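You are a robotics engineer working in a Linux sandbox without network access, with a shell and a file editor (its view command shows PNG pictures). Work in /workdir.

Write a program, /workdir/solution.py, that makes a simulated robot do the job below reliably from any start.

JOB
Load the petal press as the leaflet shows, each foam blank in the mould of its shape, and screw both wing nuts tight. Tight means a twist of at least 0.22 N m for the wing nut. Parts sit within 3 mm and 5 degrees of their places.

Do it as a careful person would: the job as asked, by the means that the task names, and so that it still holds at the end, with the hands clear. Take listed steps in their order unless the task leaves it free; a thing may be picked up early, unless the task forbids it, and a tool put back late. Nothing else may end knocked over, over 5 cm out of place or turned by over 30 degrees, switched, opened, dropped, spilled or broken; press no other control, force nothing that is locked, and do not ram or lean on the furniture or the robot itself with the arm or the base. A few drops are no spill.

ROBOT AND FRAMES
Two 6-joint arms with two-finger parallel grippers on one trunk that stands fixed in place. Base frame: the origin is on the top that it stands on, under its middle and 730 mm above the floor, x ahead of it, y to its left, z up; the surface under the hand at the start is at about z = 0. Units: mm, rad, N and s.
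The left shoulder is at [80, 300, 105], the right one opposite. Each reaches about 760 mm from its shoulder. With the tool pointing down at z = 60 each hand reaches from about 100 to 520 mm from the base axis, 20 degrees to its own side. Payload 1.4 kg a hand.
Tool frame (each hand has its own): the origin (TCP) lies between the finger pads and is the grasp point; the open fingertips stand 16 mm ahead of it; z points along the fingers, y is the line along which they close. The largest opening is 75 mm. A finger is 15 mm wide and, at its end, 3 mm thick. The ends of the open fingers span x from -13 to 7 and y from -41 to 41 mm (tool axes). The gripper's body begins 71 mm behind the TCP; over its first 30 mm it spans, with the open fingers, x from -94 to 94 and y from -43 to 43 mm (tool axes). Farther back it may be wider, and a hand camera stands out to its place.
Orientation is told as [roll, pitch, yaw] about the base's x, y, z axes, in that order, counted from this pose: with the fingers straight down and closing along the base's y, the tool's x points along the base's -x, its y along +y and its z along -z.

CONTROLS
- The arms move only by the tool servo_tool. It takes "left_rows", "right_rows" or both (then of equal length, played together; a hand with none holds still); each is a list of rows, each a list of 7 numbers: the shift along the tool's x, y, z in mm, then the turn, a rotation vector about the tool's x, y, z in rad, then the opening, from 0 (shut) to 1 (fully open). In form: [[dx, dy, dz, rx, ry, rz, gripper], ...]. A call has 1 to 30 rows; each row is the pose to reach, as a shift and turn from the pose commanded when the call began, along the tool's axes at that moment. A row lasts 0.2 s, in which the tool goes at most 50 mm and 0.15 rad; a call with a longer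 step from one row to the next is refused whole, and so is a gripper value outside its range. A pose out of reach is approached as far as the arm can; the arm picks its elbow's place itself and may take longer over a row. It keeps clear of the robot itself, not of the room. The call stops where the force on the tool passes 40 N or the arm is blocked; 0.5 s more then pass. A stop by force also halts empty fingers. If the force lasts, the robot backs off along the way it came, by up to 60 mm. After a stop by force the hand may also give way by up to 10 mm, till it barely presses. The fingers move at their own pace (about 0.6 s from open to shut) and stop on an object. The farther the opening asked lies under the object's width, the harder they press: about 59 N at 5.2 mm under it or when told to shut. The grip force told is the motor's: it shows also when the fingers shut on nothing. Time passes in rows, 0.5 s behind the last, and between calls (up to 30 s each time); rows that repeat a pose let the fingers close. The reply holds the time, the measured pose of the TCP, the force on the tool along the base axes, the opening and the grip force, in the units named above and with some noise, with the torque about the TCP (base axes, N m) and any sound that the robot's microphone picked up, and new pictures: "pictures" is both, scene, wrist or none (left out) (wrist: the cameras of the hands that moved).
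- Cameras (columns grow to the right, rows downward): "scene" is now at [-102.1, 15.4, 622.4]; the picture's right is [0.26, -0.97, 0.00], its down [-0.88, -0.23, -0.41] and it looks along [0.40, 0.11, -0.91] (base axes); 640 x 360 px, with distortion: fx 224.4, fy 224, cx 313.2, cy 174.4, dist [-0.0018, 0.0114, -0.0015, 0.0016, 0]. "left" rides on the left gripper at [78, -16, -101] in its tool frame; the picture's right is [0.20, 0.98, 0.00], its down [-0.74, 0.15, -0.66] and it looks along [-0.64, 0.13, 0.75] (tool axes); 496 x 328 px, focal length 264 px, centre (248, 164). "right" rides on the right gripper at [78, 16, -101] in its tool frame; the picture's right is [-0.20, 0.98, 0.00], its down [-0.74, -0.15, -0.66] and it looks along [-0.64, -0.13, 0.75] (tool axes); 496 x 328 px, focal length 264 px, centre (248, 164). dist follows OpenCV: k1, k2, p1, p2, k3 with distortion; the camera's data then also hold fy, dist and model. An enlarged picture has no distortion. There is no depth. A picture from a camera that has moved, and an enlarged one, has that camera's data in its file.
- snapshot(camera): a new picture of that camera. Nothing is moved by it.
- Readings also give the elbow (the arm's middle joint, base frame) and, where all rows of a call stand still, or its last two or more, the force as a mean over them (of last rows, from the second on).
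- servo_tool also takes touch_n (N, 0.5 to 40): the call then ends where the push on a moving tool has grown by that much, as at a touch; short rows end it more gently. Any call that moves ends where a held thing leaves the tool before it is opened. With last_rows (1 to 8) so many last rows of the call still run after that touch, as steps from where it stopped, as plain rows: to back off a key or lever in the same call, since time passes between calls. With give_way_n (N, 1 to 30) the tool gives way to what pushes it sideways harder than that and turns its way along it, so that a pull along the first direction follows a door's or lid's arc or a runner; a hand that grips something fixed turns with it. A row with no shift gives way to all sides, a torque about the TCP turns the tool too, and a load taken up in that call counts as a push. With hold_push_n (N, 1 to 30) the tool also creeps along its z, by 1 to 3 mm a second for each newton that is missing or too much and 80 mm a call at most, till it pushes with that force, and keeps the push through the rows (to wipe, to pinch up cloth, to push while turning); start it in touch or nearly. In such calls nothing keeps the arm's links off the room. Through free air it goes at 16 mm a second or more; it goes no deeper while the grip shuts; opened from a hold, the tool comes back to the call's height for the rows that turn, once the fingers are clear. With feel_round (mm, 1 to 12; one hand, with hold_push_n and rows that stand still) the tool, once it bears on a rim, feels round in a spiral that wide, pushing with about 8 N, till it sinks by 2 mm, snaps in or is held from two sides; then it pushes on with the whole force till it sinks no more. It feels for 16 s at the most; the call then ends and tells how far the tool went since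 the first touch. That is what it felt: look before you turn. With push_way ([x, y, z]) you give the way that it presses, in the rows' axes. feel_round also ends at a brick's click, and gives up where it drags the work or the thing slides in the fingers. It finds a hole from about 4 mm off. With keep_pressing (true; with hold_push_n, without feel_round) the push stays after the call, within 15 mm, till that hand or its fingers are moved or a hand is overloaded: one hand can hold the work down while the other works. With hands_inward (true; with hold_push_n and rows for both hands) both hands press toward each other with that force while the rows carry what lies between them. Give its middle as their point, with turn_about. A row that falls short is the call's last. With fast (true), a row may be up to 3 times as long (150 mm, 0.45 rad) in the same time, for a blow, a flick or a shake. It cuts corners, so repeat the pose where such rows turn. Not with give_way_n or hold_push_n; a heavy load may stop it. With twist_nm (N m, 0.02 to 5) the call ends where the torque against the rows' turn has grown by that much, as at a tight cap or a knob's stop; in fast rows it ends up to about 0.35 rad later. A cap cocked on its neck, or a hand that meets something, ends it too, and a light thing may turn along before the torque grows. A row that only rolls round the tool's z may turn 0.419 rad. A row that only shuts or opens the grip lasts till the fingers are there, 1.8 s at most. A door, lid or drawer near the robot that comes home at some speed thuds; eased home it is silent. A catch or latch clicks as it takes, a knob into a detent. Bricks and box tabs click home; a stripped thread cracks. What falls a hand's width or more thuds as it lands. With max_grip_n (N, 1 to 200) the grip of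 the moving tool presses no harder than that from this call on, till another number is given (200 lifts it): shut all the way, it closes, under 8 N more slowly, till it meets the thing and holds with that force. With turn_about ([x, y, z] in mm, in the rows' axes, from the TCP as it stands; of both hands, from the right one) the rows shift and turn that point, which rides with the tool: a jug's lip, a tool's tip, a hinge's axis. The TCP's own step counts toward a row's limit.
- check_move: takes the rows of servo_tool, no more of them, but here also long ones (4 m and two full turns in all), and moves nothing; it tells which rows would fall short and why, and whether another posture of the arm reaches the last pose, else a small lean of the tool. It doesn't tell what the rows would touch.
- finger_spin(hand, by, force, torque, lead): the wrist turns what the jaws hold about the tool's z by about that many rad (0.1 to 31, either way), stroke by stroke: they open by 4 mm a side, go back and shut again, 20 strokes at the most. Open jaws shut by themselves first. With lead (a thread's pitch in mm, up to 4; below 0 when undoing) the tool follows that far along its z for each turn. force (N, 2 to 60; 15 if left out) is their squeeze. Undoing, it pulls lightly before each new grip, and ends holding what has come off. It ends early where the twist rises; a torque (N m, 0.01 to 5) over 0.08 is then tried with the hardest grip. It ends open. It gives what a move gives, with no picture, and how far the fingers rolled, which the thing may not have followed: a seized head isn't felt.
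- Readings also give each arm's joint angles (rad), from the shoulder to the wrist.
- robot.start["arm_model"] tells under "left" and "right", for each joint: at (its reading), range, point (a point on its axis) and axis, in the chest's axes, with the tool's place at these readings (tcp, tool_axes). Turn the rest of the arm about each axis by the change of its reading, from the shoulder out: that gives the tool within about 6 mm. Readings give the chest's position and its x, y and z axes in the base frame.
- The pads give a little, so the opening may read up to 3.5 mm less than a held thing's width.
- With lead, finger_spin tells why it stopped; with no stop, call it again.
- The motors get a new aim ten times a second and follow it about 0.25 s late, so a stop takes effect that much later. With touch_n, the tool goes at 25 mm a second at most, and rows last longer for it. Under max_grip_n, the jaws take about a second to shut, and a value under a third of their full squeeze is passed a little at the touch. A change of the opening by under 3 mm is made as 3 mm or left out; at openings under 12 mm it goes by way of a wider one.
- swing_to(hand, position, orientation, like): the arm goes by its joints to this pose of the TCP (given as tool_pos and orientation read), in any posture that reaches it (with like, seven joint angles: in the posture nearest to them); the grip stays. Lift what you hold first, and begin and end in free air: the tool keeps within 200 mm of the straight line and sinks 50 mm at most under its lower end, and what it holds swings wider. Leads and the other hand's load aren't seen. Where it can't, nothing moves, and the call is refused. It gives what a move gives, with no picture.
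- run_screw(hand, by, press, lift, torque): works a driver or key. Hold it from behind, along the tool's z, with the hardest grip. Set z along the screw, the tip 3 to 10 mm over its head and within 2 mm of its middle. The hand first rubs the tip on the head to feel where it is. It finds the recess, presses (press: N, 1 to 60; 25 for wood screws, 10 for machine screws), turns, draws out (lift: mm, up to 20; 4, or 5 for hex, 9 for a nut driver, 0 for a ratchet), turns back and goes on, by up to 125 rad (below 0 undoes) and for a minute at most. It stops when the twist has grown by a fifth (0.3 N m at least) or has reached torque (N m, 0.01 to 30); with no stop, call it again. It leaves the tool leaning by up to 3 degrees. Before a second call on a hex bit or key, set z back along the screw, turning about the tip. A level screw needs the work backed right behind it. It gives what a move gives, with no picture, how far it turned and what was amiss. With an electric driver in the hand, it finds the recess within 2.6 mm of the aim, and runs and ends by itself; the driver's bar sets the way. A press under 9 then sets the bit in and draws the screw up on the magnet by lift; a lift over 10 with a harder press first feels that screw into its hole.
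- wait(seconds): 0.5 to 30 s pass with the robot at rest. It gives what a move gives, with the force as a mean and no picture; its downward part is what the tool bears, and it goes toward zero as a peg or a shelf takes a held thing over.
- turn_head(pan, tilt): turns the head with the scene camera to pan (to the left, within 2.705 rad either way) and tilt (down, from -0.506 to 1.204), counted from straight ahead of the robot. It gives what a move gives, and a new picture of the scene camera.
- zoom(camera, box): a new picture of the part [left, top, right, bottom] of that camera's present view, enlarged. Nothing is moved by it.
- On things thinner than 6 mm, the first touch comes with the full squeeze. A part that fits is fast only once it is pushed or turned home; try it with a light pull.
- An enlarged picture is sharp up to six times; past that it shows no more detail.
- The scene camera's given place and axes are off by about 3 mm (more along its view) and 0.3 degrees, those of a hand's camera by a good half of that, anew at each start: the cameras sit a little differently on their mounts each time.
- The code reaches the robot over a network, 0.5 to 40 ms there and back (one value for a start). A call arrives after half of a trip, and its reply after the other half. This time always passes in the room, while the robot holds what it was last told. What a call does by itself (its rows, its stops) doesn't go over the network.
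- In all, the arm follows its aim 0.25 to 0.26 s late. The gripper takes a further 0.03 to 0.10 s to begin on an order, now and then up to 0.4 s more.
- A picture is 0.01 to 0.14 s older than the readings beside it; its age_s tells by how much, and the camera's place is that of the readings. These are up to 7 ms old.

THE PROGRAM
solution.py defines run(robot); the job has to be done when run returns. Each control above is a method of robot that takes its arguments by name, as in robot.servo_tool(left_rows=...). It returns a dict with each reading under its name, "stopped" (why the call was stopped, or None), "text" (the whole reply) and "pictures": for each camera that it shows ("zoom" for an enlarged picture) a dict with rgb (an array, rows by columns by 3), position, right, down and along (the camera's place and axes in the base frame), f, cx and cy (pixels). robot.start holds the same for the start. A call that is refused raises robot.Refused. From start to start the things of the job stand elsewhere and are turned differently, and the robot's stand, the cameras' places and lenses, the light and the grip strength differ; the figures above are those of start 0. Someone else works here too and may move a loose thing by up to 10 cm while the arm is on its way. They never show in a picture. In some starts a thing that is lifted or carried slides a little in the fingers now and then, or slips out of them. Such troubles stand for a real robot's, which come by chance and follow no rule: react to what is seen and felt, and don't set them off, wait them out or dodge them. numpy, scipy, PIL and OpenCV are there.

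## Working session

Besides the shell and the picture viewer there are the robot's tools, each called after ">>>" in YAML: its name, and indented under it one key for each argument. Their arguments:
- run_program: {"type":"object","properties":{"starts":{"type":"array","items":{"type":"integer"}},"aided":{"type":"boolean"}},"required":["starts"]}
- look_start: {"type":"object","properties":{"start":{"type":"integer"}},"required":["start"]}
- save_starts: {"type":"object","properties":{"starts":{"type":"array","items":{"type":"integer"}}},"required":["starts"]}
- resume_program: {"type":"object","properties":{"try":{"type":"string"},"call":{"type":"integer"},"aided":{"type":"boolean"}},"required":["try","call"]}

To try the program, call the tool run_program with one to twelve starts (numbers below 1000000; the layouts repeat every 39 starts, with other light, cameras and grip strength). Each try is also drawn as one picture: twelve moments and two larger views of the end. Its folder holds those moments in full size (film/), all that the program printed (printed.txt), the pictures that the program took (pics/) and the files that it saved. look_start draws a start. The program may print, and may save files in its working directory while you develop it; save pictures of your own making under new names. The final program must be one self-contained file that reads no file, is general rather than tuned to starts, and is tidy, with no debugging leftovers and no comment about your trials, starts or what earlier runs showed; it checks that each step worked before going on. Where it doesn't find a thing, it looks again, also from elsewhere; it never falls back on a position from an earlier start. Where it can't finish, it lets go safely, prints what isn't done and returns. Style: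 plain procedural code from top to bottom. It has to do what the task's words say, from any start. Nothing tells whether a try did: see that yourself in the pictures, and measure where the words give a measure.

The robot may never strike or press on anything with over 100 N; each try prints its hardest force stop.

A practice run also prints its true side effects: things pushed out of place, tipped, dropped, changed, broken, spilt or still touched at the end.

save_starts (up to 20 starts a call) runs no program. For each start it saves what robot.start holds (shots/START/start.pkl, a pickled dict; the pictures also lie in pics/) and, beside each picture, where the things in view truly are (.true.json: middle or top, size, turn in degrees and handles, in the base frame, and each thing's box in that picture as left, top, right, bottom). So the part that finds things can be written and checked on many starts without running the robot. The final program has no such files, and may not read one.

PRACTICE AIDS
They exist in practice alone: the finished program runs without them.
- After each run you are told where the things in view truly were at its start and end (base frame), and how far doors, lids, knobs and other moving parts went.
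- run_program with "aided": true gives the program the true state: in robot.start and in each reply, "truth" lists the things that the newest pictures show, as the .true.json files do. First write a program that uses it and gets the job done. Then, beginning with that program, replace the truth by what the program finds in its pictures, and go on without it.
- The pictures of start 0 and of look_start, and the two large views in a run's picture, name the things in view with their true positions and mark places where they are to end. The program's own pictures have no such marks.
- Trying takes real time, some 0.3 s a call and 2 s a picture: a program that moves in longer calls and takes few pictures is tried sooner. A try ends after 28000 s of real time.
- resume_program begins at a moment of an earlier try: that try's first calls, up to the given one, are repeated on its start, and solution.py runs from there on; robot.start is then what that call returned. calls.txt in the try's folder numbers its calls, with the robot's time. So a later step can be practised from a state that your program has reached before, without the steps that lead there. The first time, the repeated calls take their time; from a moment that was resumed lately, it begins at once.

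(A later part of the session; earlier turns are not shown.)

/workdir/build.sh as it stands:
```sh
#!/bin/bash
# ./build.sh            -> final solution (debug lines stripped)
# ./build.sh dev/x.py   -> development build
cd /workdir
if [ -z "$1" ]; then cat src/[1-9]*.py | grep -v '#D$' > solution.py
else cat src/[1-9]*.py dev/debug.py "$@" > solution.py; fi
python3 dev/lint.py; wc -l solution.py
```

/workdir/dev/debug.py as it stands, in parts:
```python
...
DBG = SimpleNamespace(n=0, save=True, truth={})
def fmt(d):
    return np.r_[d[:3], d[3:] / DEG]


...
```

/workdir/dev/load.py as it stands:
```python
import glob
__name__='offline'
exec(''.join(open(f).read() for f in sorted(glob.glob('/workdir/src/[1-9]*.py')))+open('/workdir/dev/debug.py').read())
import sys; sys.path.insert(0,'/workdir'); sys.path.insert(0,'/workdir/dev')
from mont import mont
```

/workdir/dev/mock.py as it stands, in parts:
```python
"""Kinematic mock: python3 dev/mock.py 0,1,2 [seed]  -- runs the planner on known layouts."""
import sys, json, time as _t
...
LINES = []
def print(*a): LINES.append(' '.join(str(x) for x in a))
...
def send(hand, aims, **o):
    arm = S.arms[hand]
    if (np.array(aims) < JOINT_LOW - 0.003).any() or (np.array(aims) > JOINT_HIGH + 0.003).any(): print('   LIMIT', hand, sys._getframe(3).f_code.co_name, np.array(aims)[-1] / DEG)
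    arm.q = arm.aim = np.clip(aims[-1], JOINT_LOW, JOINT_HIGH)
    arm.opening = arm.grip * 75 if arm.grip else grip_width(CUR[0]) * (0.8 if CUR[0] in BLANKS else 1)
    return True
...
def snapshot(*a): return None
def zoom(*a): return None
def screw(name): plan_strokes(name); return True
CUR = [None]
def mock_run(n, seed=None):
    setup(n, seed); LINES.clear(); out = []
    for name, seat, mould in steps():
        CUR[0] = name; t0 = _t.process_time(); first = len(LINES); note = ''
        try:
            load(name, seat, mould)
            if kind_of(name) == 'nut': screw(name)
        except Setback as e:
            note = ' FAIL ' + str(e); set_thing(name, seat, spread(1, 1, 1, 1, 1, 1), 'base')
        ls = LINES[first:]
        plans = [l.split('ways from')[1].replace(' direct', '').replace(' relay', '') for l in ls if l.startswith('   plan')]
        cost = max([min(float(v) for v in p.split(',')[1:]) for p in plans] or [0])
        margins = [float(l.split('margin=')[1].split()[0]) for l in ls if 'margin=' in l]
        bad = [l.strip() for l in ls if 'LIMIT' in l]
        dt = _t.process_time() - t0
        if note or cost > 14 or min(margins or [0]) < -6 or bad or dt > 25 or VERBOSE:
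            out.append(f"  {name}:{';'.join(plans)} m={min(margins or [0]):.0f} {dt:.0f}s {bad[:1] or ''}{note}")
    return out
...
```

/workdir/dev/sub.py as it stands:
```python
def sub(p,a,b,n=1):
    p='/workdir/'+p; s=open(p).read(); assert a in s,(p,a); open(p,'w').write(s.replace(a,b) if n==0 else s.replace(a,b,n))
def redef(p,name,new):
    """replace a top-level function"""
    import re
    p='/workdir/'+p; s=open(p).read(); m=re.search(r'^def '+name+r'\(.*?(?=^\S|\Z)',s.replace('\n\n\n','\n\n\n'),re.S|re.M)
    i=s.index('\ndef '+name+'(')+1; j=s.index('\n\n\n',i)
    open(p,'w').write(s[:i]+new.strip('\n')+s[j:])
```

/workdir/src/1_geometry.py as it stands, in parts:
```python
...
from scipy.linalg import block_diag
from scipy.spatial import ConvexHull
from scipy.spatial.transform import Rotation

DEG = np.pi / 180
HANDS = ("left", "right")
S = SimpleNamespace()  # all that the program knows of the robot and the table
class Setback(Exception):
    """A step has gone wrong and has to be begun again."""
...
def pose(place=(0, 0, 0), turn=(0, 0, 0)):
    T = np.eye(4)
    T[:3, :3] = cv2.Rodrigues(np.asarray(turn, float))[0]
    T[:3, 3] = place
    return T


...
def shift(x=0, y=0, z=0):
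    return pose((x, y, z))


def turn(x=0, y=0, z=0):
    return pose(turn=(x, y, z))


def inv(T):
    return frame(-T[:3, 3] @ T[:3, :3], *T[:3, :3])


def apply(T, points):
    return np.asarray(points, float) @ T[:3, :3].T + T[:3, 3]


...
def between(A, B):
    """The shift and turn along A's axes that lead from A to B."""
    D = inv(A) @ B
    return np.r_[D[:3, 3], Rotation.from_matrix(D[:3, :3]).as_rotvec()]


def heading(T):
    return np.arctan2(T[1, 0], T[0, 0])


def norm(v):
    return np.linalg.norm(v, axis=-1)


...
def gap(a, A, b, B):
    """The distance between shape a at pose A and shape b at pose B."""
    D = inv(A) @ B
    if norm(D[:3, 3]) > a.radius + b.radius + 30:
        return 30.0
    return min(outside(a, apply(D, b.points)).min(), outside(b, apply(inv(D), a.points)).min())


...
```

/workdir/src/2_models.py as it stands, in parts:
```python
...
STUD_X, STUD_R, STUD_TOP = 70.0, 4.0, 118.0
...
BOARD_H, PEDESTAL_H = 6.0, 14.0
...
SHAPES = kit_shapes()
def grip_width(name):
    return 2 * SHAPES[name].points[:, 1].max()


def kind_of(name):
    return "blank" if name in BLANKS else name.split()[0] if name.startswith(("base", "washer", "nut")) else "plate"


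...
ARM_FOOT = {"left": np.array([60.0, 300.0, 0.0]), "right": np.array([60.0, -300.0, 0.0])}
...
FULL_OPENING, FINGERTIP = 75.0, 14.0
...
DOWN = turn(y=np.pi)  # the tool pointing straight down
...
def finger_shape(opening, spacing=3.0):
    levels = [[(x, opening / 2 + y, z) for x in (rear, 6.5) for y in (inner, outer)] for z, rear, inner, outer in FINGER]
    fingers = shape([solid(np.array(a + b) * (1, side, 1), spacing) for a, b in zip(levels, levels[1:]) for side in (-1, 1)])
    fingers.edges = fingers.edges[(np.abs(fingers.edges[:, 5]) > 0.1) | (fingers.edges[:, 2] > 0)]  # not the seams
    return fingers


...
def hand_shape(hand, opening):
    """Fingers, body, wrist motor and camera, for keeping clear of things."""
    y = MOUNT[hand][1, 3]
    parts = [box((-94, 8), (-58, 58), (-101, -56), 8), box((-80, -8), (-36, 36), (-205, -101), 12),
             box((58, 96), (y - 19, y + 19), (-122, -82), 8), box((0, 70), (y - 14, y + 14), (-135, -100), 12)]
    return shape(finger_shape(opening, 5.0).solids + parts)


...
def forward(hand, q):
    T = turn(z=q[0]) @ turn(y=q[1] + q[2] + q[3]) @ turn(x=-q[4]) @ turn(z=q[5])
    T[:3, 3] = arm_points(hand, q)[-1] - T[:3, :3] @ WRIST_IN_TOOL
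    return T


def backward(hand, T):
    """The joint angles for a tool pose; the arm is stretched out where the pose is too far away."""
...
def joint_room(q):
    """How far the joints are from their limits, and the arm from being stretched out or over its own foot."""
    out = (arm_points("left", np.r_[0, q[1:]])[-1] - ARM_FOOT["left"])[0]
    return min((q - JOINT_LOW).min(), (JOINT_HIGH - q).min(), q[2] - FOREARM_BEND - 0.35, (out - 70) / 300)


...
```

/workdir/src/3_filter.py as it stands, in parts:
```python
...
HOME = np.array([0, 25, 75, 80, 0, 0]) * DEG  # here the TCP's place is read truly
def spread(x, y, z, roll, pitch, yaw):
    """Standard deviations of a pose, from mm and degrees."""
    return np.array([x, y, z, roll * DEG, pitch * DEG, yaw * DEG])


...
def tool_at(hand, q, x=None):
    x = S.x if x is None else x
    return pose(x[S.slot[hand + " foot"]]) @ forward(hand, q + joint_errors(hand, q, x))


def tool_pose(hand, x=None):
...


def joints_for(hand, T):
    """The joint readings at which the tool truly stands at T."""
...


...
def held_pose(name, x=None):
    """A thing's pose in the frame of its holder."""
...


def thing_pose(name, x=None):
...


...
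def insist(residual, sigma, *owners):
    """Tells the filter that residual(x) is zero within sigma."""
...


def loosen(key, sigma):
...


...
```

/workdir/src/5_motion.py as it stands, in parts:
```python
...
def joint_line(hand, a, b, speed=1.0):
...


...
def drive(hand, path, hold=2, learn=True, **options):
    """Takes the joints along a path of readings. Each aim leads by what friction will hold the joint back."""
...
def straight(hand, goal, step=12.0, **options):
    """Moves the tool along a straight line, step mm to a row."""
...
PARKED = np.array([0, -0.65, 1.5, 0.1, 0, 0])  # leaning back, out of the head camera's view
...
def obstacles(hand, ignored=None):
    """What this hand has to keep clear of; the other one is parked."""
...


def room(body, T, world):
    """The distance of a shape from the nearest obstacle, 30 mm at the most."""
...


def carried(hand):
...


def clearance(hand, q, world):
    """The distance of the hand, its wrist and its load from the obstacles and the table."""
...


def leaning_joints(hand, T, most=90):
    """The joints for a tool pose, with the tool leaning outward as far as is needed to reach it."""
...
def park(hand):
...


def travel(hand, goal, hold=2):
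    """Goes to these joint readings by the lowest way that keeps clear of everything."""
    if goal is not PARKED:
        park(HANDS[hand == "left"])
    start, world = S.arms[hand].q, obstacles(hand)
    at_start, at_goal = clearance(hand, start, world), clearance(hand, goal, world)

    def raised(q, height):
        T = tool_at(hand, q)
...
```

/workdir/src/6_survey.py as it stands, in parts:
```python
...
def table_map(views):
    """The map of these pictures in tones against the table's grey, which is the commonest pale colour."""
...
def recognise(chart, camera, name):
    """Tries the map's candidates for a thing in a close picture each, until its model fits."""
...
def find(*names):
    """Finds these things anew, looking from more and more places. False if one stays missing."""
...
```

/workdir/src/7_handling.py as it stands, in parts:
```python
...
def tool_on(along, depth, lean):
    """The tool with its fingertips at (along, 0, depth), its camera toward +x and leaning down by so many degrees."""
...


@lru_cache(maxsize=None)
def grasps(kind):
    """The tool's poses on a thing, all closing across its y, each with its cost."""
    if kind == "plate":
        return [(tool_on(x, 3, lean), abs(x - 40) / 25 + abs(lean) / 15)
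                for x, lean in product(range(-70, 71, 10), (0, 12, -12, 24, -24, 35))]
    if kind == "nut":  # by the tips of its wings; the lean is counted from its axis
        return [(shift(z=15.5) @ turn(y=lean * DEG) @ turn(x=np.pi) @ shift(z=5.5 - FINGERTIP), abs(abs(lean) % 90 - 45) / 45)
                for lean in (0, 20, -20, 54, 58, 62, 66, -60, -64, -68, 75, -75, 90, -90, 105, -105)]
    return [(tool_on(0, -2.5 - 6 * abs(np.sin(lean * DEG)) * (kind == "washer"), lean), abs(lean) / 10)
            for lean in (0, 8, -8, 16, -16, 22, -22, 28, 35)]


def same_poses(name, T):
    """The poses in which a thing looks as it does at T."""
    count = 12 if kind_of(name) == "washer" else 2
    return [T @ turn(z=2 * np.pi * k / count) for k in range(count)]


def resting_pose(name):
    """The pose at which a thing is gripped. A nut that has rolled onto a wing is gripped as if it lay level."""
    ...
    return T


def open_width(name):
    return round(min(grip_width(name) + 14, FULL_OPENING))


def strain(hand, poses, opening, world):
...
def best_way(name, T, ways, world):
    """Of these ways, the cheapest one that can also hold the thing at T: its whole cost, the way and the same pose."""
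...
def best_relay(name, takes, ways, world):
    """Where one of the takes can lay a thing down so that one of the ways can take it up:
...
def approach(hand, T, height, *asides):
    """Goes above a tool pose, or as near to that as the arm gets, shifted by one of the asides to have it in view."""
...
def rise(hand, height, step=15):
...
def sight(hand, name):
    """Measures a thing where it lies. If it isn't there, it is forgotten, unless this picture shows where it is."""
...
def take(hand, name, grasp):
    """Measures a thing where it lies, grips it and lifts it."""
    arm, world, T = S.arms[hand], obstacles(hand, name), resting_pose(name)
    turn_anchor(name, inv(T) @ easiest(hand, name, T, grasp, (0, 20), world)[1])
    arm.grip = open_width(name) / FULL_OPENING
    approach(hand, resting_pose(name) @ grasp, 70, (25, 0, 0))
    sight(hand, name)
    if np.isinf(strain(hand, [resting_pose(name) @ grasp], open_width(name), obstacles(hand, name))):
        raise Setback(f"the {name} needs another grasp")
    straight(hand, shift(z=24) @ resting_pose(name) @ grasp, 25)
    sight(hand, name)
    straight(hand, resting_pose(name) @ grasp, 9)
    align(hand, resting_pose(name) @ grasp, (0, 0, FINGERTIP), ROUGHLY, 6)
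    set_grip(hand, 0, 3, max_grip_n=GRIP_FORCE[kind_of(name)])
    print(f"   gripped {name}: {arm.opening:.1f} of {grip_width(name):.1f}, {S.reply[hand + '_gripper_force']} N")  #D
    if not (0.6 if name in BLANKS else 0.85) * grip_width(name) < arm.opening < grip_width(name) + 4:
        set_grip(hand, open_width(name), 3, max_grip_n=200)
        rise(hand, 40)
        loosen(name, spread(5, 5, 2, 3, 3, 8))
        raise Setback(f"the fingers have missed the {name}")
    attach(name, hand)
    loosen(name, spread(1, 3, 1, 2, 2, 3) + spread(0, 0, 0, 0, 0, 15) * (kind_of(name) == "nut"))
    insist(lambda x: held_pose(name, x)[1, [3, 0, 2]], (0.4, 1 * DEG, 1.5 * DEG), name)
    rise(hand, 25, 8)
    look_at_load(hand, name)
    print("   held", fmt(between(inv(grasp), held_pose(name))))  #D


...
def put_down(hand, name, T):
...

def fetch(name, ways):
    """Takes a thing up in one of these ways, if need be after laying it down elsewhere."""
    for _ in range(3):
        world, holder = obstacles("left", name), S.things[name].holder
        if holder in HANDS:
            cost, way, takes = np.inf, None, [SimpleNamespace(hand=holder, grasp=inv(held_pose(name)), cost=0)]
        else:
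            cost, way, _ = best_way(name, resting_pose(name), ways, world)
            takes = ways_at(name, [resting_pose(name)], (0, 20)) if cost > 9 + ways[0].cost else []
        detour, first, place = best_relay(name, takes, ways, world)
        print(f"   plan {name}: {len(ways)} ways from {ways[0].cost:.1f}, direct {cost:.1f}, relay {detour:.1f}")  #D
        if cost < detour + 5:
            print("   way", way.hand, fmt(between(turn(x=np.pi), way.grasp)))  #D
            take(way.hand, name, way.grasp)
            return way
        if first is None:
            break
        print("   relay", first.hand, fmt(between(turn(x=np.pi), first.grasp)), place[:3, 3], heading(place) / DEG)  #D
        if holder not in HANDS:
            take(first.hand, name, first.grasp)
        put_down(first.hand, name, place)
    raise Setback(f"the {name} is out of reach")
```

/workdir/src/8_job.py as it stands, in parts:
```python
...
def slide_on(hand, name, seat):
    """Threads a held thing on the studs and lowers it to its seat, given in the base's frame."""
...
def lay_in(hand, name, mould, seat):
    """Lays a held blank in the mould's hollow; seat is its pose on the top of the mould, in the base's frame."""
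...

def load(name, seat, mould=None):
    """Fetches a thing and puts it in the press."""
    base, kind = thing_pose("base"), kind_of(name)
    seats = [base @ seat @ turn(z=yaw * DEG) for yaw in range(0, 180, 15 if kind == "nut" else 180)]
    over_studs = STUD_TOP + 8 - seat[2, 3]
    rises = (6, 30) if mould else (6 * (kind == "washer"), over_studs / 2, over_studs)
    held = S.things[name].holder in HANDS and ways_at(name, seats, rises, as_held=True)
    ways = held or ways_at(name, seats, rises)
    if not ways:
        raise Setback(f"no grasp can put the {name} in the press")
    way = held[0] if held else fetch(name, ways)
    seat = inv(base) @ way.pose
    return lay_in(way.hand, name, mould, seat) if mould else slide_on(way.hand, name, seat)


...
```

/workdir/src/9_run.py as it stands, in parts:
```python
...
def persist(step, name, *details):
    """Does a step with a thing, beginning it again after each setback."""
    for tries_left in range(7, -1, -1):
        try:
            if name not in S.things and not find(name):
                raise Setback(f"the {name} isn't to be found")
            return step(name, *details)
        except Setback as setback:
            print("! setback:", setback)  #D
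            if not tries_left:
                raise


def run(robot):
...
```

```bash
cd /workdir && python3 - <<'E'
import sys; sys.path.insert(0,'dev')
from sub import *
sub('src/1_geometry.py','from scipy.spatial import ConvexHull\n','from scipy.sparse.csgraph import dijkstra\nfrom scipy.spatial import ConvexHull\n')
s=open('src/5_motion.py').read()
i=s.index('def travel(')
s=s[:i]+'''def waypoints(hand, q, world):
    """Postures by which to leave or reach this one: above it, behind it and at random round it."""
    T, random = tool_at(hand, q), np.random.default_rng(0)
    poses = [shift(z=rise) @ T for rise in (25, 60, 110, 170, 230, 300)] + [T @ shift(z=-back) for back in (40, 90)]
    poses += [pose(step) @ T @ turn(*lean) for step, lean in zip(random.normal((0, 0, 90), 55, (14, 3)), random.normal(0, 0.2, (14, 3)))]
    found = [leaning_joints(hand, pose) for pose in poses if pose[2, 3] < 420]
    return [each for each in found if each is not None and clearance(hand, each, world) > 4]


def route(hand, goal):
    """The rows of the shortest way to these joint readings that keeps clear of everything, or as clear as can be."""
    world, stops = obstacles(hand), [S.arms[hand].q, goal]
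    ends = [(forward(hand, q)[:3, 3], clearance(hand, q, world)) for q in stops]

    def check(a, b):
        """The least clearance on a leg, and its price for what it lacks; near the ends less is asked."""
        line, k, least, lack = joint_line(hand, a, b, 0.1), 0, 30, 0
        while k < len(line):
            have, place = clearance(hand, line[k], world), forward(hand, line[k])[:3, 3]
            wanted = min(28, *(clear + 0.2 * norm(place - end) for end, clear in ends)) - 3
            least, lack = min(least, have), max(lack, wanted - have + 10 * max(min(wanted, 5) - have, 0))
            k += max(1, int(have / 6))
        return least, 0.4 * lack

    checked = {(0, 1): check(*stops)}
    if checked[0, 1][1] > 0:
        stops += waypoints(hand, stops[0], world) + waypoints(hand, goal, world) + [HOME - (0, 0.4, 0, 0.5, 0, 0)]
    cost = 0.2 + norm((np.array(stops)[:, None] - stops) * (1.5, 1.5, 1.5, 1, 1, 0.7))
    cost[0, 1] = cost[1, 0] = cost[0, 1] + checked[0, 1][1]
    while True:
        following, legs = dijkstra(cost, indices=1, return_predecessors=True)[1], []
        while not legs or legs[-1][1] != 1:
            here = legs[-1][1] if legs else 0
            legs.append((here, following[here]))
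        fresh = [leg for leg in legs if leg not in checked]
        if not fresh or len(checked) > 300 and (len(fresh) < len(legs)):
            break
        for a, b in fresh:
            checked[a, b] = checked[b, a] = check(stops[a], stops[b])
            cost[a, b] = cost[b, a] = cost[a, b] + checked[a, b][1]
    print(f"   travel {hand} legs={len(legs)} checks={len(checked) // 2} margin={-max(checked[leg][1] for leg in legs) / 0.4:.0f} least {min(checked[leg][0] for leg in legs):.0f} ends {ends[0][1]:.0f} {ends[1][1]:.0f}")  #D
    return [q for a, b in legs for q in joint_line(hand, stops[a], stops[b], np.interp(checked[a, b][0], (8, 24), (0.35, 0.9))) + [stops[b]]]


def travel(hand, goal, hold=2):
    if goal is not PARKED:
        park(HANDS[hand == "left"])
    if not drive(hand, route(hand, goal)[:-1], hold):
        raise Setback(f"the {hand} arm was stopped on its way")


'''
s=s.replace("        if not fresh or len(checked) > 300 and (len(fresh) < len(legs)):\n","        if not fresh:\n")
s=s.replace("found = [leaning_joints(hand, pose) for pose in poses if pose[2, 3] < 420]","found = [leaning_joints(hand, each) for each in poses if each[2, 3] < 420]")
open('src/5_motion.py','w').write(s)

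redef('src/7_handling.py','grasps','''
def grasps(kind):
    """The tool's poses on a thing, all closing across its y, each with its cost."""
    if kind == "nut":  # by the tips of its wings; the lean is counted from its axis
        return [(shift(z=15.5) @ turn(y=lean * DEG) @ turn(x=np.pi) @ shift(z=5.5 - FINGERTIP), abs(abs(lean) % 90 - 45) / 45)
                for lean in (0, 20, -20, 54, 58, 62, 66, -60, -64, -68, 75, -75, 90, -90, 105, -105)]
    if kind == "washer":
        return [(tool_on(0, -2.5 - 6 * abs(np.sin(lean * DEG)), lean), abs(lean) / 10) for lean in (0, 8, -8, 16, -16, 25, -25, 35, -35)]
    if kind == "blank":
        return [(turn(z=skew * DEG) @ tool_on(0, -2.5, lean), abs(lean) / 10 + abs(skew))
                for lean, skew in product((0, 8, -8, 16, -16, 19, 22, -22, 28, 35, -35), (0, 15, -15))]
    square = [(tool_on(x, 3, lean), abs(x - 40) / 25 + abs(lean) / 15)
              for x, lean in product(range(-70, 71, 10), (0, 12, -12, 24, -24, 35))]
    askew = [(shift(x, 0, 3.5 if side else 2) @ turn(z=skew * DEG) @ turn(x=side * DEG) @ tool_on(0, 0, lean), 12 + abs(skew) / 4 + abs(side))
             for x, lean, skew, side in product((-50, 0, 50), (0, 15, -15, 25, 35), (0, 12, -12, 22, -22), (0, 6, -6)) if skew or side]
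    fingers = finger_shape(FULL_OPENING)  # askew grasps reach farther
    return square + [way for way in askew if gap(fingers, way[0], SHAPES["blue cover"], pose()) > 2.5]
''')
redef('src/7_handling.py','open_width','''
def open_width(name):
    return round(min(grip_width(name) + (19 if kind_of(name) == "plate" else 14), FULL_OPENING))
''')
redef('src/7_handling.py','strain','''
def strain(hand, poses, opening, world, leeway=0.0):
    """How poorly the tool fits at these poses: 0 with room to spare, infinite if not at all."""
    spare, clear, body = np.inf, np.inf, hand_shape(hand, opening)
    for T in poses:
        spare = min(spare, joint_room(joints_for(hand, T)) / DEG + leeway)
        clear = min(clear, (apply(T, body.points)[:, 2] + np.where(body.points[:, 2] > -50, 12, -BOARD_H)).min() + leeway)
        if spare < 1.5 or clear < 3:
            return np.inf
    clear = min(clear, *(room(body, T, world) + leeway for T in poses))
    return np.inf if clear < 2.5 else 10 * np.exp(-(spare - 1.5) / 2.5) + 10 * np.exp(-(clear - 2.5) / 2.5)
''')
redef('src/7_handling.py','easiest','''
def easiest(hand, name, T, grasp, rises, world, leeway=0.0):
    """The least strain of a grasp on a thing at T and at these heights above, and the same pose that gives it."""
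    return min(((strain(hand, [shift(z=rise) @ same @ grasp for rise in rises], open_width(name), world, leeway), same)
                for same in same_poses(name, T)), key=lambda option: option[0])


def present_way(name):
    """The way in which a thing is held, at the cost of the grasp that is most like it."""
    grasp = inv(held_pose(name))
    cost = min(grasps(kind_of(name)), key=lambda option: norm(between(grasp, option[0]) * (1, 1, 1, 60, 60, 60)))[1]
    return SimpleNamespace(hand=S.things[name].holder, grasp=grasp, cost=cost)
''')
redef('src/7_handling.py','ways_at','''
def ways_at(name, poses, rises, only=None):
    """The hands and grasps that can hold a thing at one of these poses, cheapest first."""
    found = []
    for hand in [only.hand] if only else HANDS:
        world = obstacles(hand, name)
        for grasp, cost in [(only.grasp, only.cost)] if only else grasps(kind_of(name)):
            effort, same = min((easiest(hand, name, T, grasp, rises, world, 1.5 * bool(only)) for T in poses), key=lambda option: option[0])
            found.append(SimpleNamespace(hand=hand, grasp=grasp, pose=same, cost=cost + effort))
    return sorted([way for way in found if np.isfinite(way.cost)], key=lambda way: way.cost)
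''')
s=open('src/7_handling.py').read()
i=s.index('def fetch(')
s=s[:i]+'''def fetch(name, seats, rises):
    """Takes a thing up so that it can be held at one of the seats, if need be after laying it down elsewhere.
    Gives the hand and that seat."""
    ways = ways_at(name, seats, rises)
    for _ in range(7 if ways else 0):
        world, held = obstacles("left", name), S.things[name].holder in HANDS
        if held:
            takes = [present_way(name)]
            way = next(iter(ways_at(name, seats, rises, takes[0])), None)
            cost = way.cost if way else np.inf
        else:
            cost, way, _ = best_way(name, resting_pose(name), ways, world)
            takes = ways_at(name, [resting_pose(name)], (0, 20))
        detour, first, place = best_relay(name, takes if cost > 9 + ways[0].cost else [], ways, world)
        print(f"   plan {name}: {len(ways)} ways from {ways[0].cost:.1f}, direct {cost:.1f}, relay {detour:.1f}")  #D
        if np.isinf(min(cost, detour)):
            break
        direct = cost < detour + 5
        if held and direct:
            return way.hand, way.pose
        if held:
            print("   relay", place[:3, 3], heading(place) / DEG)  #D
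            put_down(first.hand, name, place)
        else:
            way = way if direct else first
            print("   way", way.hand, fmt(between(turn(x=np.pi), way.grasp)))  #D
            take(way.hand, name, way.grasp)
    raise Setback(f"the {name} is out of reach")


'''
open('src/7_handling.py','w').write(s)
sub('src/7_handling.py','''    if np.isinf(strain(hand, [resting_pose(name) @ grasp], open_width(name), obstacles(hand, name))):''','''    if np.isinf(strain(hand, [resting_pose(name) @ grasp], open_width(name), obstacles(hand, name), 1.5)):''')
sub('src/7_handling.py','''< arm.opening < grip_width(name) + 4:''','''< arm.opening < open_width(name) - 4:''')
sub('src/7_handling.py','''    loosen(name, spread(1, 3, 1, 2, 2, 3) + spread(0, 0, 0, 0, 0, 15) * (kind_of(name) == "nut"))
    insist(lambda x: held_pose(name, x)[1, [3, 0, 2]], (0.4, 1 * DEG, 1.5 * DEG), name)
''','''    aside, skew, side = np.abs(held_pose(name)[1, [3, 0, 2]])  # the fingers set a thing square, unless it jams askew
    loosen(name, spread(1, 3, 1, 2, 2, 3) + (aside / 3, aside, aside / 6, side, 0, skew))
    if arm.opening < grip_width(name) + 1.5:
        insist(lambda x: held_pose(name, x)[1, [3, 0, 2]], (0.4, 1 * DEG, 1.5 * DEG), name)
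''')
redef('src/8_job.py','load','''
def load(name, seat, mould=None):
    """Fetches a thing and puts it in the press."""
    base, kind = thing_pose("base"), kind_of(name)
    seats = [base @ seat @ turn(z=yaw * DEG) for yaw in range(0, 180, 15 if kind == "nut" else 180)]
    over_studs = STUD_TOP + 8 - seat[2, 3]
    hand, place = fetch(name, seats, (6, 30) if mould else (6 * (kind == "washer"), over_studs / 2, over_studs))
    seat = inv(base) @ place
    return lay_in(hand, name, mould, seat) if mould else slide_on(hand, name, seat)
''')
sub('dev/mock.py','''cost > 14 or''','''cost > 22 or least < 3 or''')
sub('dev/mock.py','''        bad = [''','''        least = min([float(l.split('least')[1].split()[0]) for l in ls if 'margin=' in l] or [30])
        bad = [''')
sub('dev/mock.py','''m={min(margins or [0]):.0f}''','''m={min(margins or [0]):.0f} least={least:.0f}''')
sub('dev/mock.py','''    arm.opening = arm.grip * 75 if''','''    if not arm.grip and not carried(hand): pass
    arm.opening = arm.grip * 75 if''')
E
cat > dev/mockall.sh <<'E'
#!/bin/bash
cd /workdir; export OMP_NUM_THREADS=1
(python3 dev/mock.py 0,1,2,3,4,5,6,7,8,9 $@ > /tmp/m1.txt 2>&1 & python3 dev/mock.py 10,11,12,13,14,15,16,17,18,19 $@ > /tmp/m2.txt 2>&1; wait)
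cat /tmp/m1.txt /tmp/m2.txt | awk '/^layout/{l=$2;next}{print l, $0}' | cut -c1-190
E
chmod +x dev/mockall.sh; ./build.sh dev/r0.py; time dev/mockall.sh
```

```text
1864 solution.py
2   orange mould: 1.9, inf, inf m=0 least=30 1s  FAIL the orange mould is out of reach
3   orange mould: 1.4, inf, inf m=0 least=30 1s  FAIL the orange mould is out of reach
5   orange mould: 2.0, 23.0, 23.3; 2.0, 3.6, inf m=-0 least=22 2s 
6   nut 2: 0.4, 0.6, inf; 0.4, 0.5, inf m=-7 least=17 86s 
12   orange mould: 2.0, 22.6, 17.5; 2.0, inf, 6.7; 2.0, 2.2, inf; 2.0, 1.6, inf m=-0 least=10 37s 
13   nut 1: 0.4, 0.7, inf; 0.4, 0.5, inf m=-0 least=14 31s 
real	9m13.402s
user	17m34.609s
sys	0m3.095s
```

```bash
cd /workdir && cat > /tmp/a.py <<'E'
import sys; sys.argv=['x']
exec(open('/workdir/dev/mock.py').read())
P=builtins.print
def reach(a,fam):
    for r in range(700,400,-4):
        for s in (0,np.pi):
            T=pose((60+r,300,6),(0,0,a*DEG+s))
            ok=[k for k,g in fam if min(joint_room(backward('left',shift(z=h)@T@g)) for h in (0,20))>1.5*DEG]
            if ok: return r,ok[:3]
fingers=finger_shape(75.0)
for skew in (0,12,18,22,26,30):
  for side in (0,6,9):
    fam=[((x,l),shift(x,0,3.5 if side else 2)@turn(z=sk*skew*DEG)@turn(x=sd*side*DEG)@tool_on(0,0,l)) for x in (-50,-25,0,25,50) for l in (0,15,-15,25,-25,35,-35,45) for sk in (1,-1) for sd in (1,-1)]
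    fam=[(k,g) for k,g in fam if gap(fingers,g,SHAPES['blue cover'],pose())>2.0]
    P(skew,side,sorted({k[1] for k,g in fam}),reach(90,fam),reach(82,fam))
E
python3 /tmp/a.py
```

```text
0 0 [-35, -25, -15, 0, 15, 25, 35, 45] (496, [(50, -15), (50, -15), (50, -15)]) (512, [(50, -35), (50, -35), (50, -35)])
0 6 [-35, -25, -15, 0, 15, 25, 35, 45] (520, [(-50, 25), (-50, 25), (-50, 35)]) (536, [(50, -35), (50, -35)])
0 9 [-35, -25, -15, 0, 15, 25, 35, 45] (532, [(-50, 15), (-50, 15), (-50, 25)]) (544, [(25, -15), (25, -15), (25, -25)])
12 0 [-35, -25, -15, 0, 15, 25, 35, 45] (528, [(-50, 45), (-50, 45), (50, -25)]) (544, [(-50, 45), (-50, 45)])
12 6 [-35, -25, -15, 0, 15, 25, 35, 45] (552, [(-50, 45), (50, -25)]) (572, [(25, -35)])
12 9 [-35, -25, -15, 0, 15, 25, 35, 45] (568, [(50, -35)]) (588, [(50, -35)])
18 0 [0, 15, 25, 35, 45] (544, [(-50, 45), (-50, 45)]) (560, [(-50, 45), (-50, 45), (-25, 45)])
18 6 [-15, 0, 15, 25, 35, 45] (568, [(-50, 45)]) (584, [(-50, 45), (-25, 45)])
18 9 [-25, -15, 0, 15, 25, 35, 45] (580, [(-50, 45), (50, -25)]) (596, [(-50, 45), (-25, 45)])
22 0 [15, 25, 35] (536, [(-25, 35), (-25, 35)]) (548, [(-25, 35), (-25, 35)])
22 6 [0, 15, 25, 35, 45] (580, [(-50, 45)]) (592, [(-50, 45), (-25, 45)])
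22 9 [-15, 0, 15, 25, 35, 45] (592, [(-50, 45)]) (604, [(-50, 45), (-25, 45), (0, 45)])
26 0 [] None None
26 6 [15] (504, [(-25, 15)]) (508, [(0, 15), (50, 15)])
26 9 [15, 25] (516, [(-25, 15)]) (524, [(25, 15), (50, 15)])
30 0 [] None None
30 6 [] None None
30 9 [] None None
```

```bash
cd /workdir && python3 - <<'E'
import sys; sys.path.insert(0,'dev')
from sub import *
redef('src/7_handling.py','grasps','''
def grasps(kind):
    """The tool's poses on a thing, all closing across its y, each with its cost."""
    if kind == "plate":
        return [(tool_on(x, 3, lean), abs(x - 40) / 25 + abs(lean) / 15)
                for x, lean in product(range(-70, 71, 10), (0, 12, -12, 24, -24, 35))]
    if kind == "nut":  # by the tips of its wings; the lean is counted from its axis
        return [(shift(z=15.5) @ turn(y=lean * DEG) @ turn(x=np.pi) @ shift(z=5.5 - FINGERTIP), abs(abs(lean) % 90 - 45) / 45)
                for lean in (0, 20, -20, 54, 58, 62, 66, -60, -64, -68, 75, -75, 90, -90, 105, -105)]
    return [(tool_on(0, -2.5 - 6 * abs(np.sin(lean * DEG)) * (kind == "washer"), lean), abs(lean) / 10)
            for lean in (0, 8, -8, 16, -16, 19, 22, -22, 28, 35, -35)]
''')
redef('src/7_handling.py','open_width','''
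def open_width(name):
    return round(min(grip_width(name) + 14, FULL_OPENING))
''')
sub('src/7_handling.py','''< arm.opening < open_width(name) - 4:''','''< arm.opening < grip_width(name) + 4:''')
sub('src/7_handling.py','''    aside, skew, side = np.abs(held_pose(name)[1, [3, 0, 2]])  # the fingers set a thing square, unless it jams askew
    loosen(name, spread(1, 3, 1, 2, 2, 3) + (aside / 3, aside, aside / 6, side, 0, skew))
    if arm.opening < grip_width(name) + 1.5:
        insist(lambda x: held_pose(name, x)[1, [3, 0, 2]], (0.4, 1 * DEG, 1.5 * DEG), name)
''','''    loosen(name, spread(1, 3, 1, 2, 2, 3) + spread(0, 0, 0, 0, 0, 15) * (kind_of(name) == "nut"))
    insist(lambda x: held_pose(name, x)[1, [3, 0, 2]], (0.4, 1 * DEG, 1.5 * DEG), name)
''')
sub('src/7_handling.py','''def fetch(name, seats, rises):''','''def hook_poses(hand, name):
    """The poses in which the shut fingers stand behind a thing's nearer end, and have drawn it toward the arm."""
    T, points, world = thing_pose(name), SHAPES[name].points, obstacles(hand, name)
    end = min(apply(T, np.outer((-0.6, 0.6), (points[:, 0].max(), 0, 0))), key=lambda p: norm(p - ARM_FOOT[hand]))
    line = pose(ARM_FOOT[hand], (0, 0, np.arctan2(*(end - ARM_FOOT[hand])[1::-1])))
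    out, aside, up = apply(inv(line) @ T, points).T
    behind = (out > out[np.abs(aside) < 10].max() - 15) & (np.abs(aside) < 10)
    tip = line @ shift(out[behind].max() + 14, 0, 0.65 * up[behind].min() + 0.35 * up[behind].max() - 1.5)
    options = []
    for lean, roll in product(range(10, 46, 5), (90, -90)):
        hooked = tip @ turn(y=-lean * DEG) @ DOWN @ turn(z=roll * DEG) @ shift(z=-FINGERTIP)
        poses = [shift(z=20) @ hooked, hooked, pose(-55 * line[:3, 0]) @ hooked]
        options.append((strain(hand, poses[:2], 0, world) + strain(hand, poses[2:], 0, []) + lean / 10, poses))
    cost, poses = min(options, key=lambda option: option[0])
    if np.isinf(cost):
        raise Setback(f"the {name} is out of reach")
    return poses


def draw_nearer(name):
    hand = min(HANDS, key=lambda each: norm(thing_pose(name)[:3, 3] - ARM_FOOT[each]))
    S.arms[hand].grip = 0.0
    approach(hand, hook_poses(hand, name)[0], 15)
    sight(hand, name)
    start = thing_pose(name)
    for T in hook_poses(hand, name):
        straight(hand, T, 7, learn=False)
    rise(hand, 35)
    drawn = (tool_pose(hand)[:3, 3] - start[:3, 3])
    del S.things[name]
    recognise(table_map([snapshot(hand)]), hand, name)


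def fetch(name, seats, rises):''')
sub('src/7_handling.py','''    start = thing_pose(name)
    for T in hook''','''    for T in hook''')
sub('src/7_handling.py','''    drawn = (tool_pose(hand)[:3, 3] - start[:3, 3])
    del S.things[name]
    recognise(table_map([snapshot(hand)]), hand, name)
''','''    find(name)
''')
sub('src/7_handling.py','''        if np.isinf(min(cost, detour)):
            break
        direct = cost < detour + 5
        if held and direct:
            return way.hand, way.pose
        if held:
''','''        direct = cost < detour + 5
        if not held and min(cost, detour) > ways[0].cost + 18 and not takes[0].cost < 12 if takes else not held:
            draw_nearer(name)
        elif np.isinf(min(cost, detour)):
            break
        elif held and direct:
            return way.hand, way.pose
        elif held:
''')
sub('src/7_handling.py','''        if not held and min(cost, detour) > ways[0].cost + 18 and not takes[0].cost < 12 if takes else not held:
''','''        if not takes:
''')
sub('src/7_handling.py','''    find(name)
''','''    if not find(name):
        raise Setback(f"the {name} isn't to be found")
''')
sub('src/5_motion.py','''        return least, 0.4 * lack
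''','''        return least, 0.2 * lack
''')
sub('src/5_motion.py','for leg in legs) / 0.4:.0f}','for leg in legs) / 0.2:.0f}')
sub('src/5_motion.py','''            cost[a, b] = cost[b, a] = cost[a, b] + checked[a, b][1]
''','''            cost[a, b] = cost[b, a] = cost[a, b] + checked[a, b][1]
        if len(checked) > 400:
            cost += [[0 if (a, b) in checked or (b, a) in checked else 1000 for a in range(len(cost))] for b in range(len(cost))]
''')
sub('src/5_motion.py','''    checked = {(0, 1): check(*stops)}
''','''    checked = dict.fromkeys([(0, 1), (1, 0)], check(*stops))
''')
sub('src/5_motion.py','''[[0 if (a, b) in checked or (b, a) in checked else 1000 for''','''[[0 if (a, b) in checked else 1000 for''')
sub('dev/mock.py','''def screw(name):''','''def find(name):
    hand = min(HANDS, key=lambda each: norm(thing_pose(name)[:3, 3] - ARM_FOOT[each])); T = thing_pose(name)
    s = min((-1, 1), key=lambda s: norm(apply(T, (50 * s, 0, 0)) - ARM_FOOT[hand]))
    side = np.sign(apply(inv(T), ARM_FOOT[hand])[1])
    S.things[name].anchor = T @ shift(-45 * s) @ turn(z=s * side * 22 * DEG) @ shift(45 * s); print('   LIMIT drawn'); park(hand)
    return True
def screw(name):''')
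sub('dev/mock.py','''    if not arm.grip and not carried(hand): pass
''','')
sub('dev/mock.py','''arm.grip * 75 if arm.grip else''','''arm.grip * 75 if arm.grip or sys._getframe(2).f_code.co_name != 'take' and not carried(hand) else''')
E
./build.sh dev/r0.py; time dev/mockall.sh 1
```

```text
1891 solution.py
2   orange mould: 3.5, inf, inf; 3.5, 5.7, inf; 3.5, 4.6, inf m=-0 least=10 1s ['LIMIT drawn']
3   orange mould: 3.4, inf, inf; 3.4, 8.0, inf; 3.4, 5.6, inf m=-0 least=7 1s ['LIMIT drawn']
5   orange mould: 3.3, inf, inf; 3.3, 4.9, inf; 3.3, 3.9, inf m=-0 least=11 1s ['LIMIT drawn']
6   nut 2: 0.4, 0.6, inf; 0.4, 0.5, inf m=-208 least=-12 50s 
10   nut 1: 0.4, 3.2, inf; 0.4, 0.5, inf m=-0 least=6 28s 
12   orange mould: 3.3, inf, inf; 3.3, 5.3, inf; 3.3, 3.9, inf m=-0 least=9 1s ['LIMIT drawn']
13   nut 2: 0.4, inf, 1.5; 0.4, inf, 1.5; 0.4, 0.8, inf; 0.4, 0.7, inf m=-0 least=16 8s  FAIL the nut 2 is out of reach
18   blue cover: 5.5, inf, 6.5; 5.5, inf, 6.5; 5.5, 5.7, inf; 5.5, 3.8, inf m=-4 least=13 28s 
real	7m34.380s
user	14m17.143s
sys	0m3.404s
```

```bash
cd /workdir && export OMP_NUM_THREADS=1; cat > /tmp/a.py <<'E'
import sys; sys.argv=['x']
exec(open('/workdir/dev/mock.py').read())
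P=builtins.print
import cProfile,pstats
n=int(ARGS2[0])
cProfile.run('mock_run(n,1)','/tmp/prof%d'%n)
P('\n'.join(LINES[-22:]))
P(S.x[S.slot['left zeros']]/DEG, DBG.named['nut 2']['centre'], DBG.named['nut 2']['yaw'], thing_pose('nut 2')[:3,3])
if n==6: pstats.Stats('/tmp/prof6').sort_stats('cumtime').print_stats(22)
E
sed -i '1s/.*/import sys; ARGS2=sys.argv[1:]; sys.argv=["x"]/' /tmp/a.py; (python3 /tmp/a.py 6 > /tmp/o6 & python3 /tmp/a.py 13 > /tmp/o13; wait); cut -c1-130 /tmp/o6 | grep -v align; grep -v align /tmp/o13 | tail -8 | cut -c1-130
```

```text
   REL nut 1 on base [-70.    0.  109.3   0.    0.   90. ]
   strokes (np.float64(1.8758850790589223), 'left', np.float64(0.08726646259971647), np.float64(-1.9024088846738192), np.float64(1
   plan nut 2: 21 ways from 0.4, direct 0.6, relay inf
   way right [  7.51   0.   -19.49   0.   -62.    -0.  ]
   travel right legs=3 checks=201 margin=-19 least 6 ends 16 23
   gripped nut 2: 39.2 of 39.2, 0 N
   held [-0. -0.  0. -0.  0.  0.]
   plan nut 2: 21 ways from 0.4, direct 0.5, relay inf
   travel right legs=3 checks=201 margin=-208 least -12 ends 19 21
   doubt 15.760432114035074
   REL nut 2 on base [ 70.   0. 140.   0.  -0.  90.]
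   doubt 15.694846290450453
   REL nut 2 on base [ 70.   0. 123.   0.   0. -90.]
   off [-0.14  0.04  5.   -0.   -0.    0.  ]
   doubt 15.713229151470353
   REL nut 2 on base [ 69.91  -0.28 109.96   1.37   0.73 -90.  ]
   REL nut 2 on base [ 69.91  -0.28 109.96   1.37   0.73 -90.  ]
   REL nut 2 on base [ 70.   -0.  107.8  -0.   -0.  -90. ]
   REL nut 2 on base [ 70.    0.  109.3   0.    0.   90. ]
   strokes (np.float64(2.315404730368481), 'left', np.float64(0.08726646259971647), np.float64(-1.8151424220741028), np.float64(1.
[ 0.44  0.16  0.25 -0.51  1.44 -3.05] [59.0, -96.0, 9.0] -56.0 [247.52 222.53 109.3 ]
Sat Dec 26 02:30:10 2026    /tmp/prof6

         57657158 function calls (56938354 primitive calls) in 99.372 seconds

   Ordered by: cumulative time
   List reduced from 510 to 22 due to restriction <22>

   ncalls  tottime  percall  cumtime  percall filename:lineno(function)
        1    0.000    0.000   99.372   99.372 {built-in method builtins.exec}
        1    0.000    0.000   99.372   99.372 <string>:1(<module>)
        1    0.001    0.001   99.372   99.372 <string>:70(mock_run)
       14    0.001    0.000   98.275    7.020 <string>:1568(load)
       33    0.000    0.000   85.291    2.585 <string>:1296(approach)
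    36/33    0.001    0.000   85.123    2.579 <string>:903(travel)
       36    0.062    0.002   85.096    2.364 <string>:866(route)
      743    0.245    0.000   82.718    0.111 <string>:871(check)
947690/238216    0.234    0.000   81.555    0.000 {built-in method builtins.min}
    56519    0.311    0.000   78.592    0.001 <string>:834(clearance)
   209004    7.636    0.000   77.643    0.000 <string>:824(room)
   258215    0.310    0.000   70.183    0.000 <string>:839(<genexpr>)
   250207    1.022    0.000   58.338    0.000 <string>:128(gap)
       14    0.001    0.000   52.947    3.782 <string>:1506(bring_to_press)
       11    0.001    0.000   52.233    4.748 <string>:1515(slide_on)
   497805   12.196    0.000   46.079    0.000 <string>:123(outside)
       14    0.003    0.000   44.070    3.148 <string>:1404(fetch)
  8695785   41.013    0.000   41.013    0.000 {method 'reduce' of 'numpy.ufunc' objects}
  6809852    1.919    0.000   39.911    0.000 {method 'max' of 'numpy.ndarray' objects}
       15    0.001    0.000   31.713    2.114 <string>:1328(take)
     3857    0.004    0.000   11.200    0.003 <string>:1216(easiest)


   off [-0.1  -0.02  5.   -0.    0.   -0.  ]
   doubt 16.563546768938778
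   REL nut 2 on base [-70.1    0.21 109.88  -0.61  -1.21 -75.  ]
   REL nut 2 on base [-70.1    0.21 109.88  -0.61  -1.21 -75.  ]
   REL nut 2 on base [-70.     0.   107.61  -0.01  -0.02 -75.  ]
   REL nut 2 on base [-70.    0.  109.3   0.    0.  -75. ]
   strokes (np.float64(inf), 'left', np.float64(-0.17453292519943295), np.float64(-1.9024088846738192), np.float64(1.7278759594743
[ 0.8   0.26 -0.03 -6.7   1.49  4.91] [163.0, 82.0, 15.0] -68.0 [217.6  286.05 109.3 ]
```

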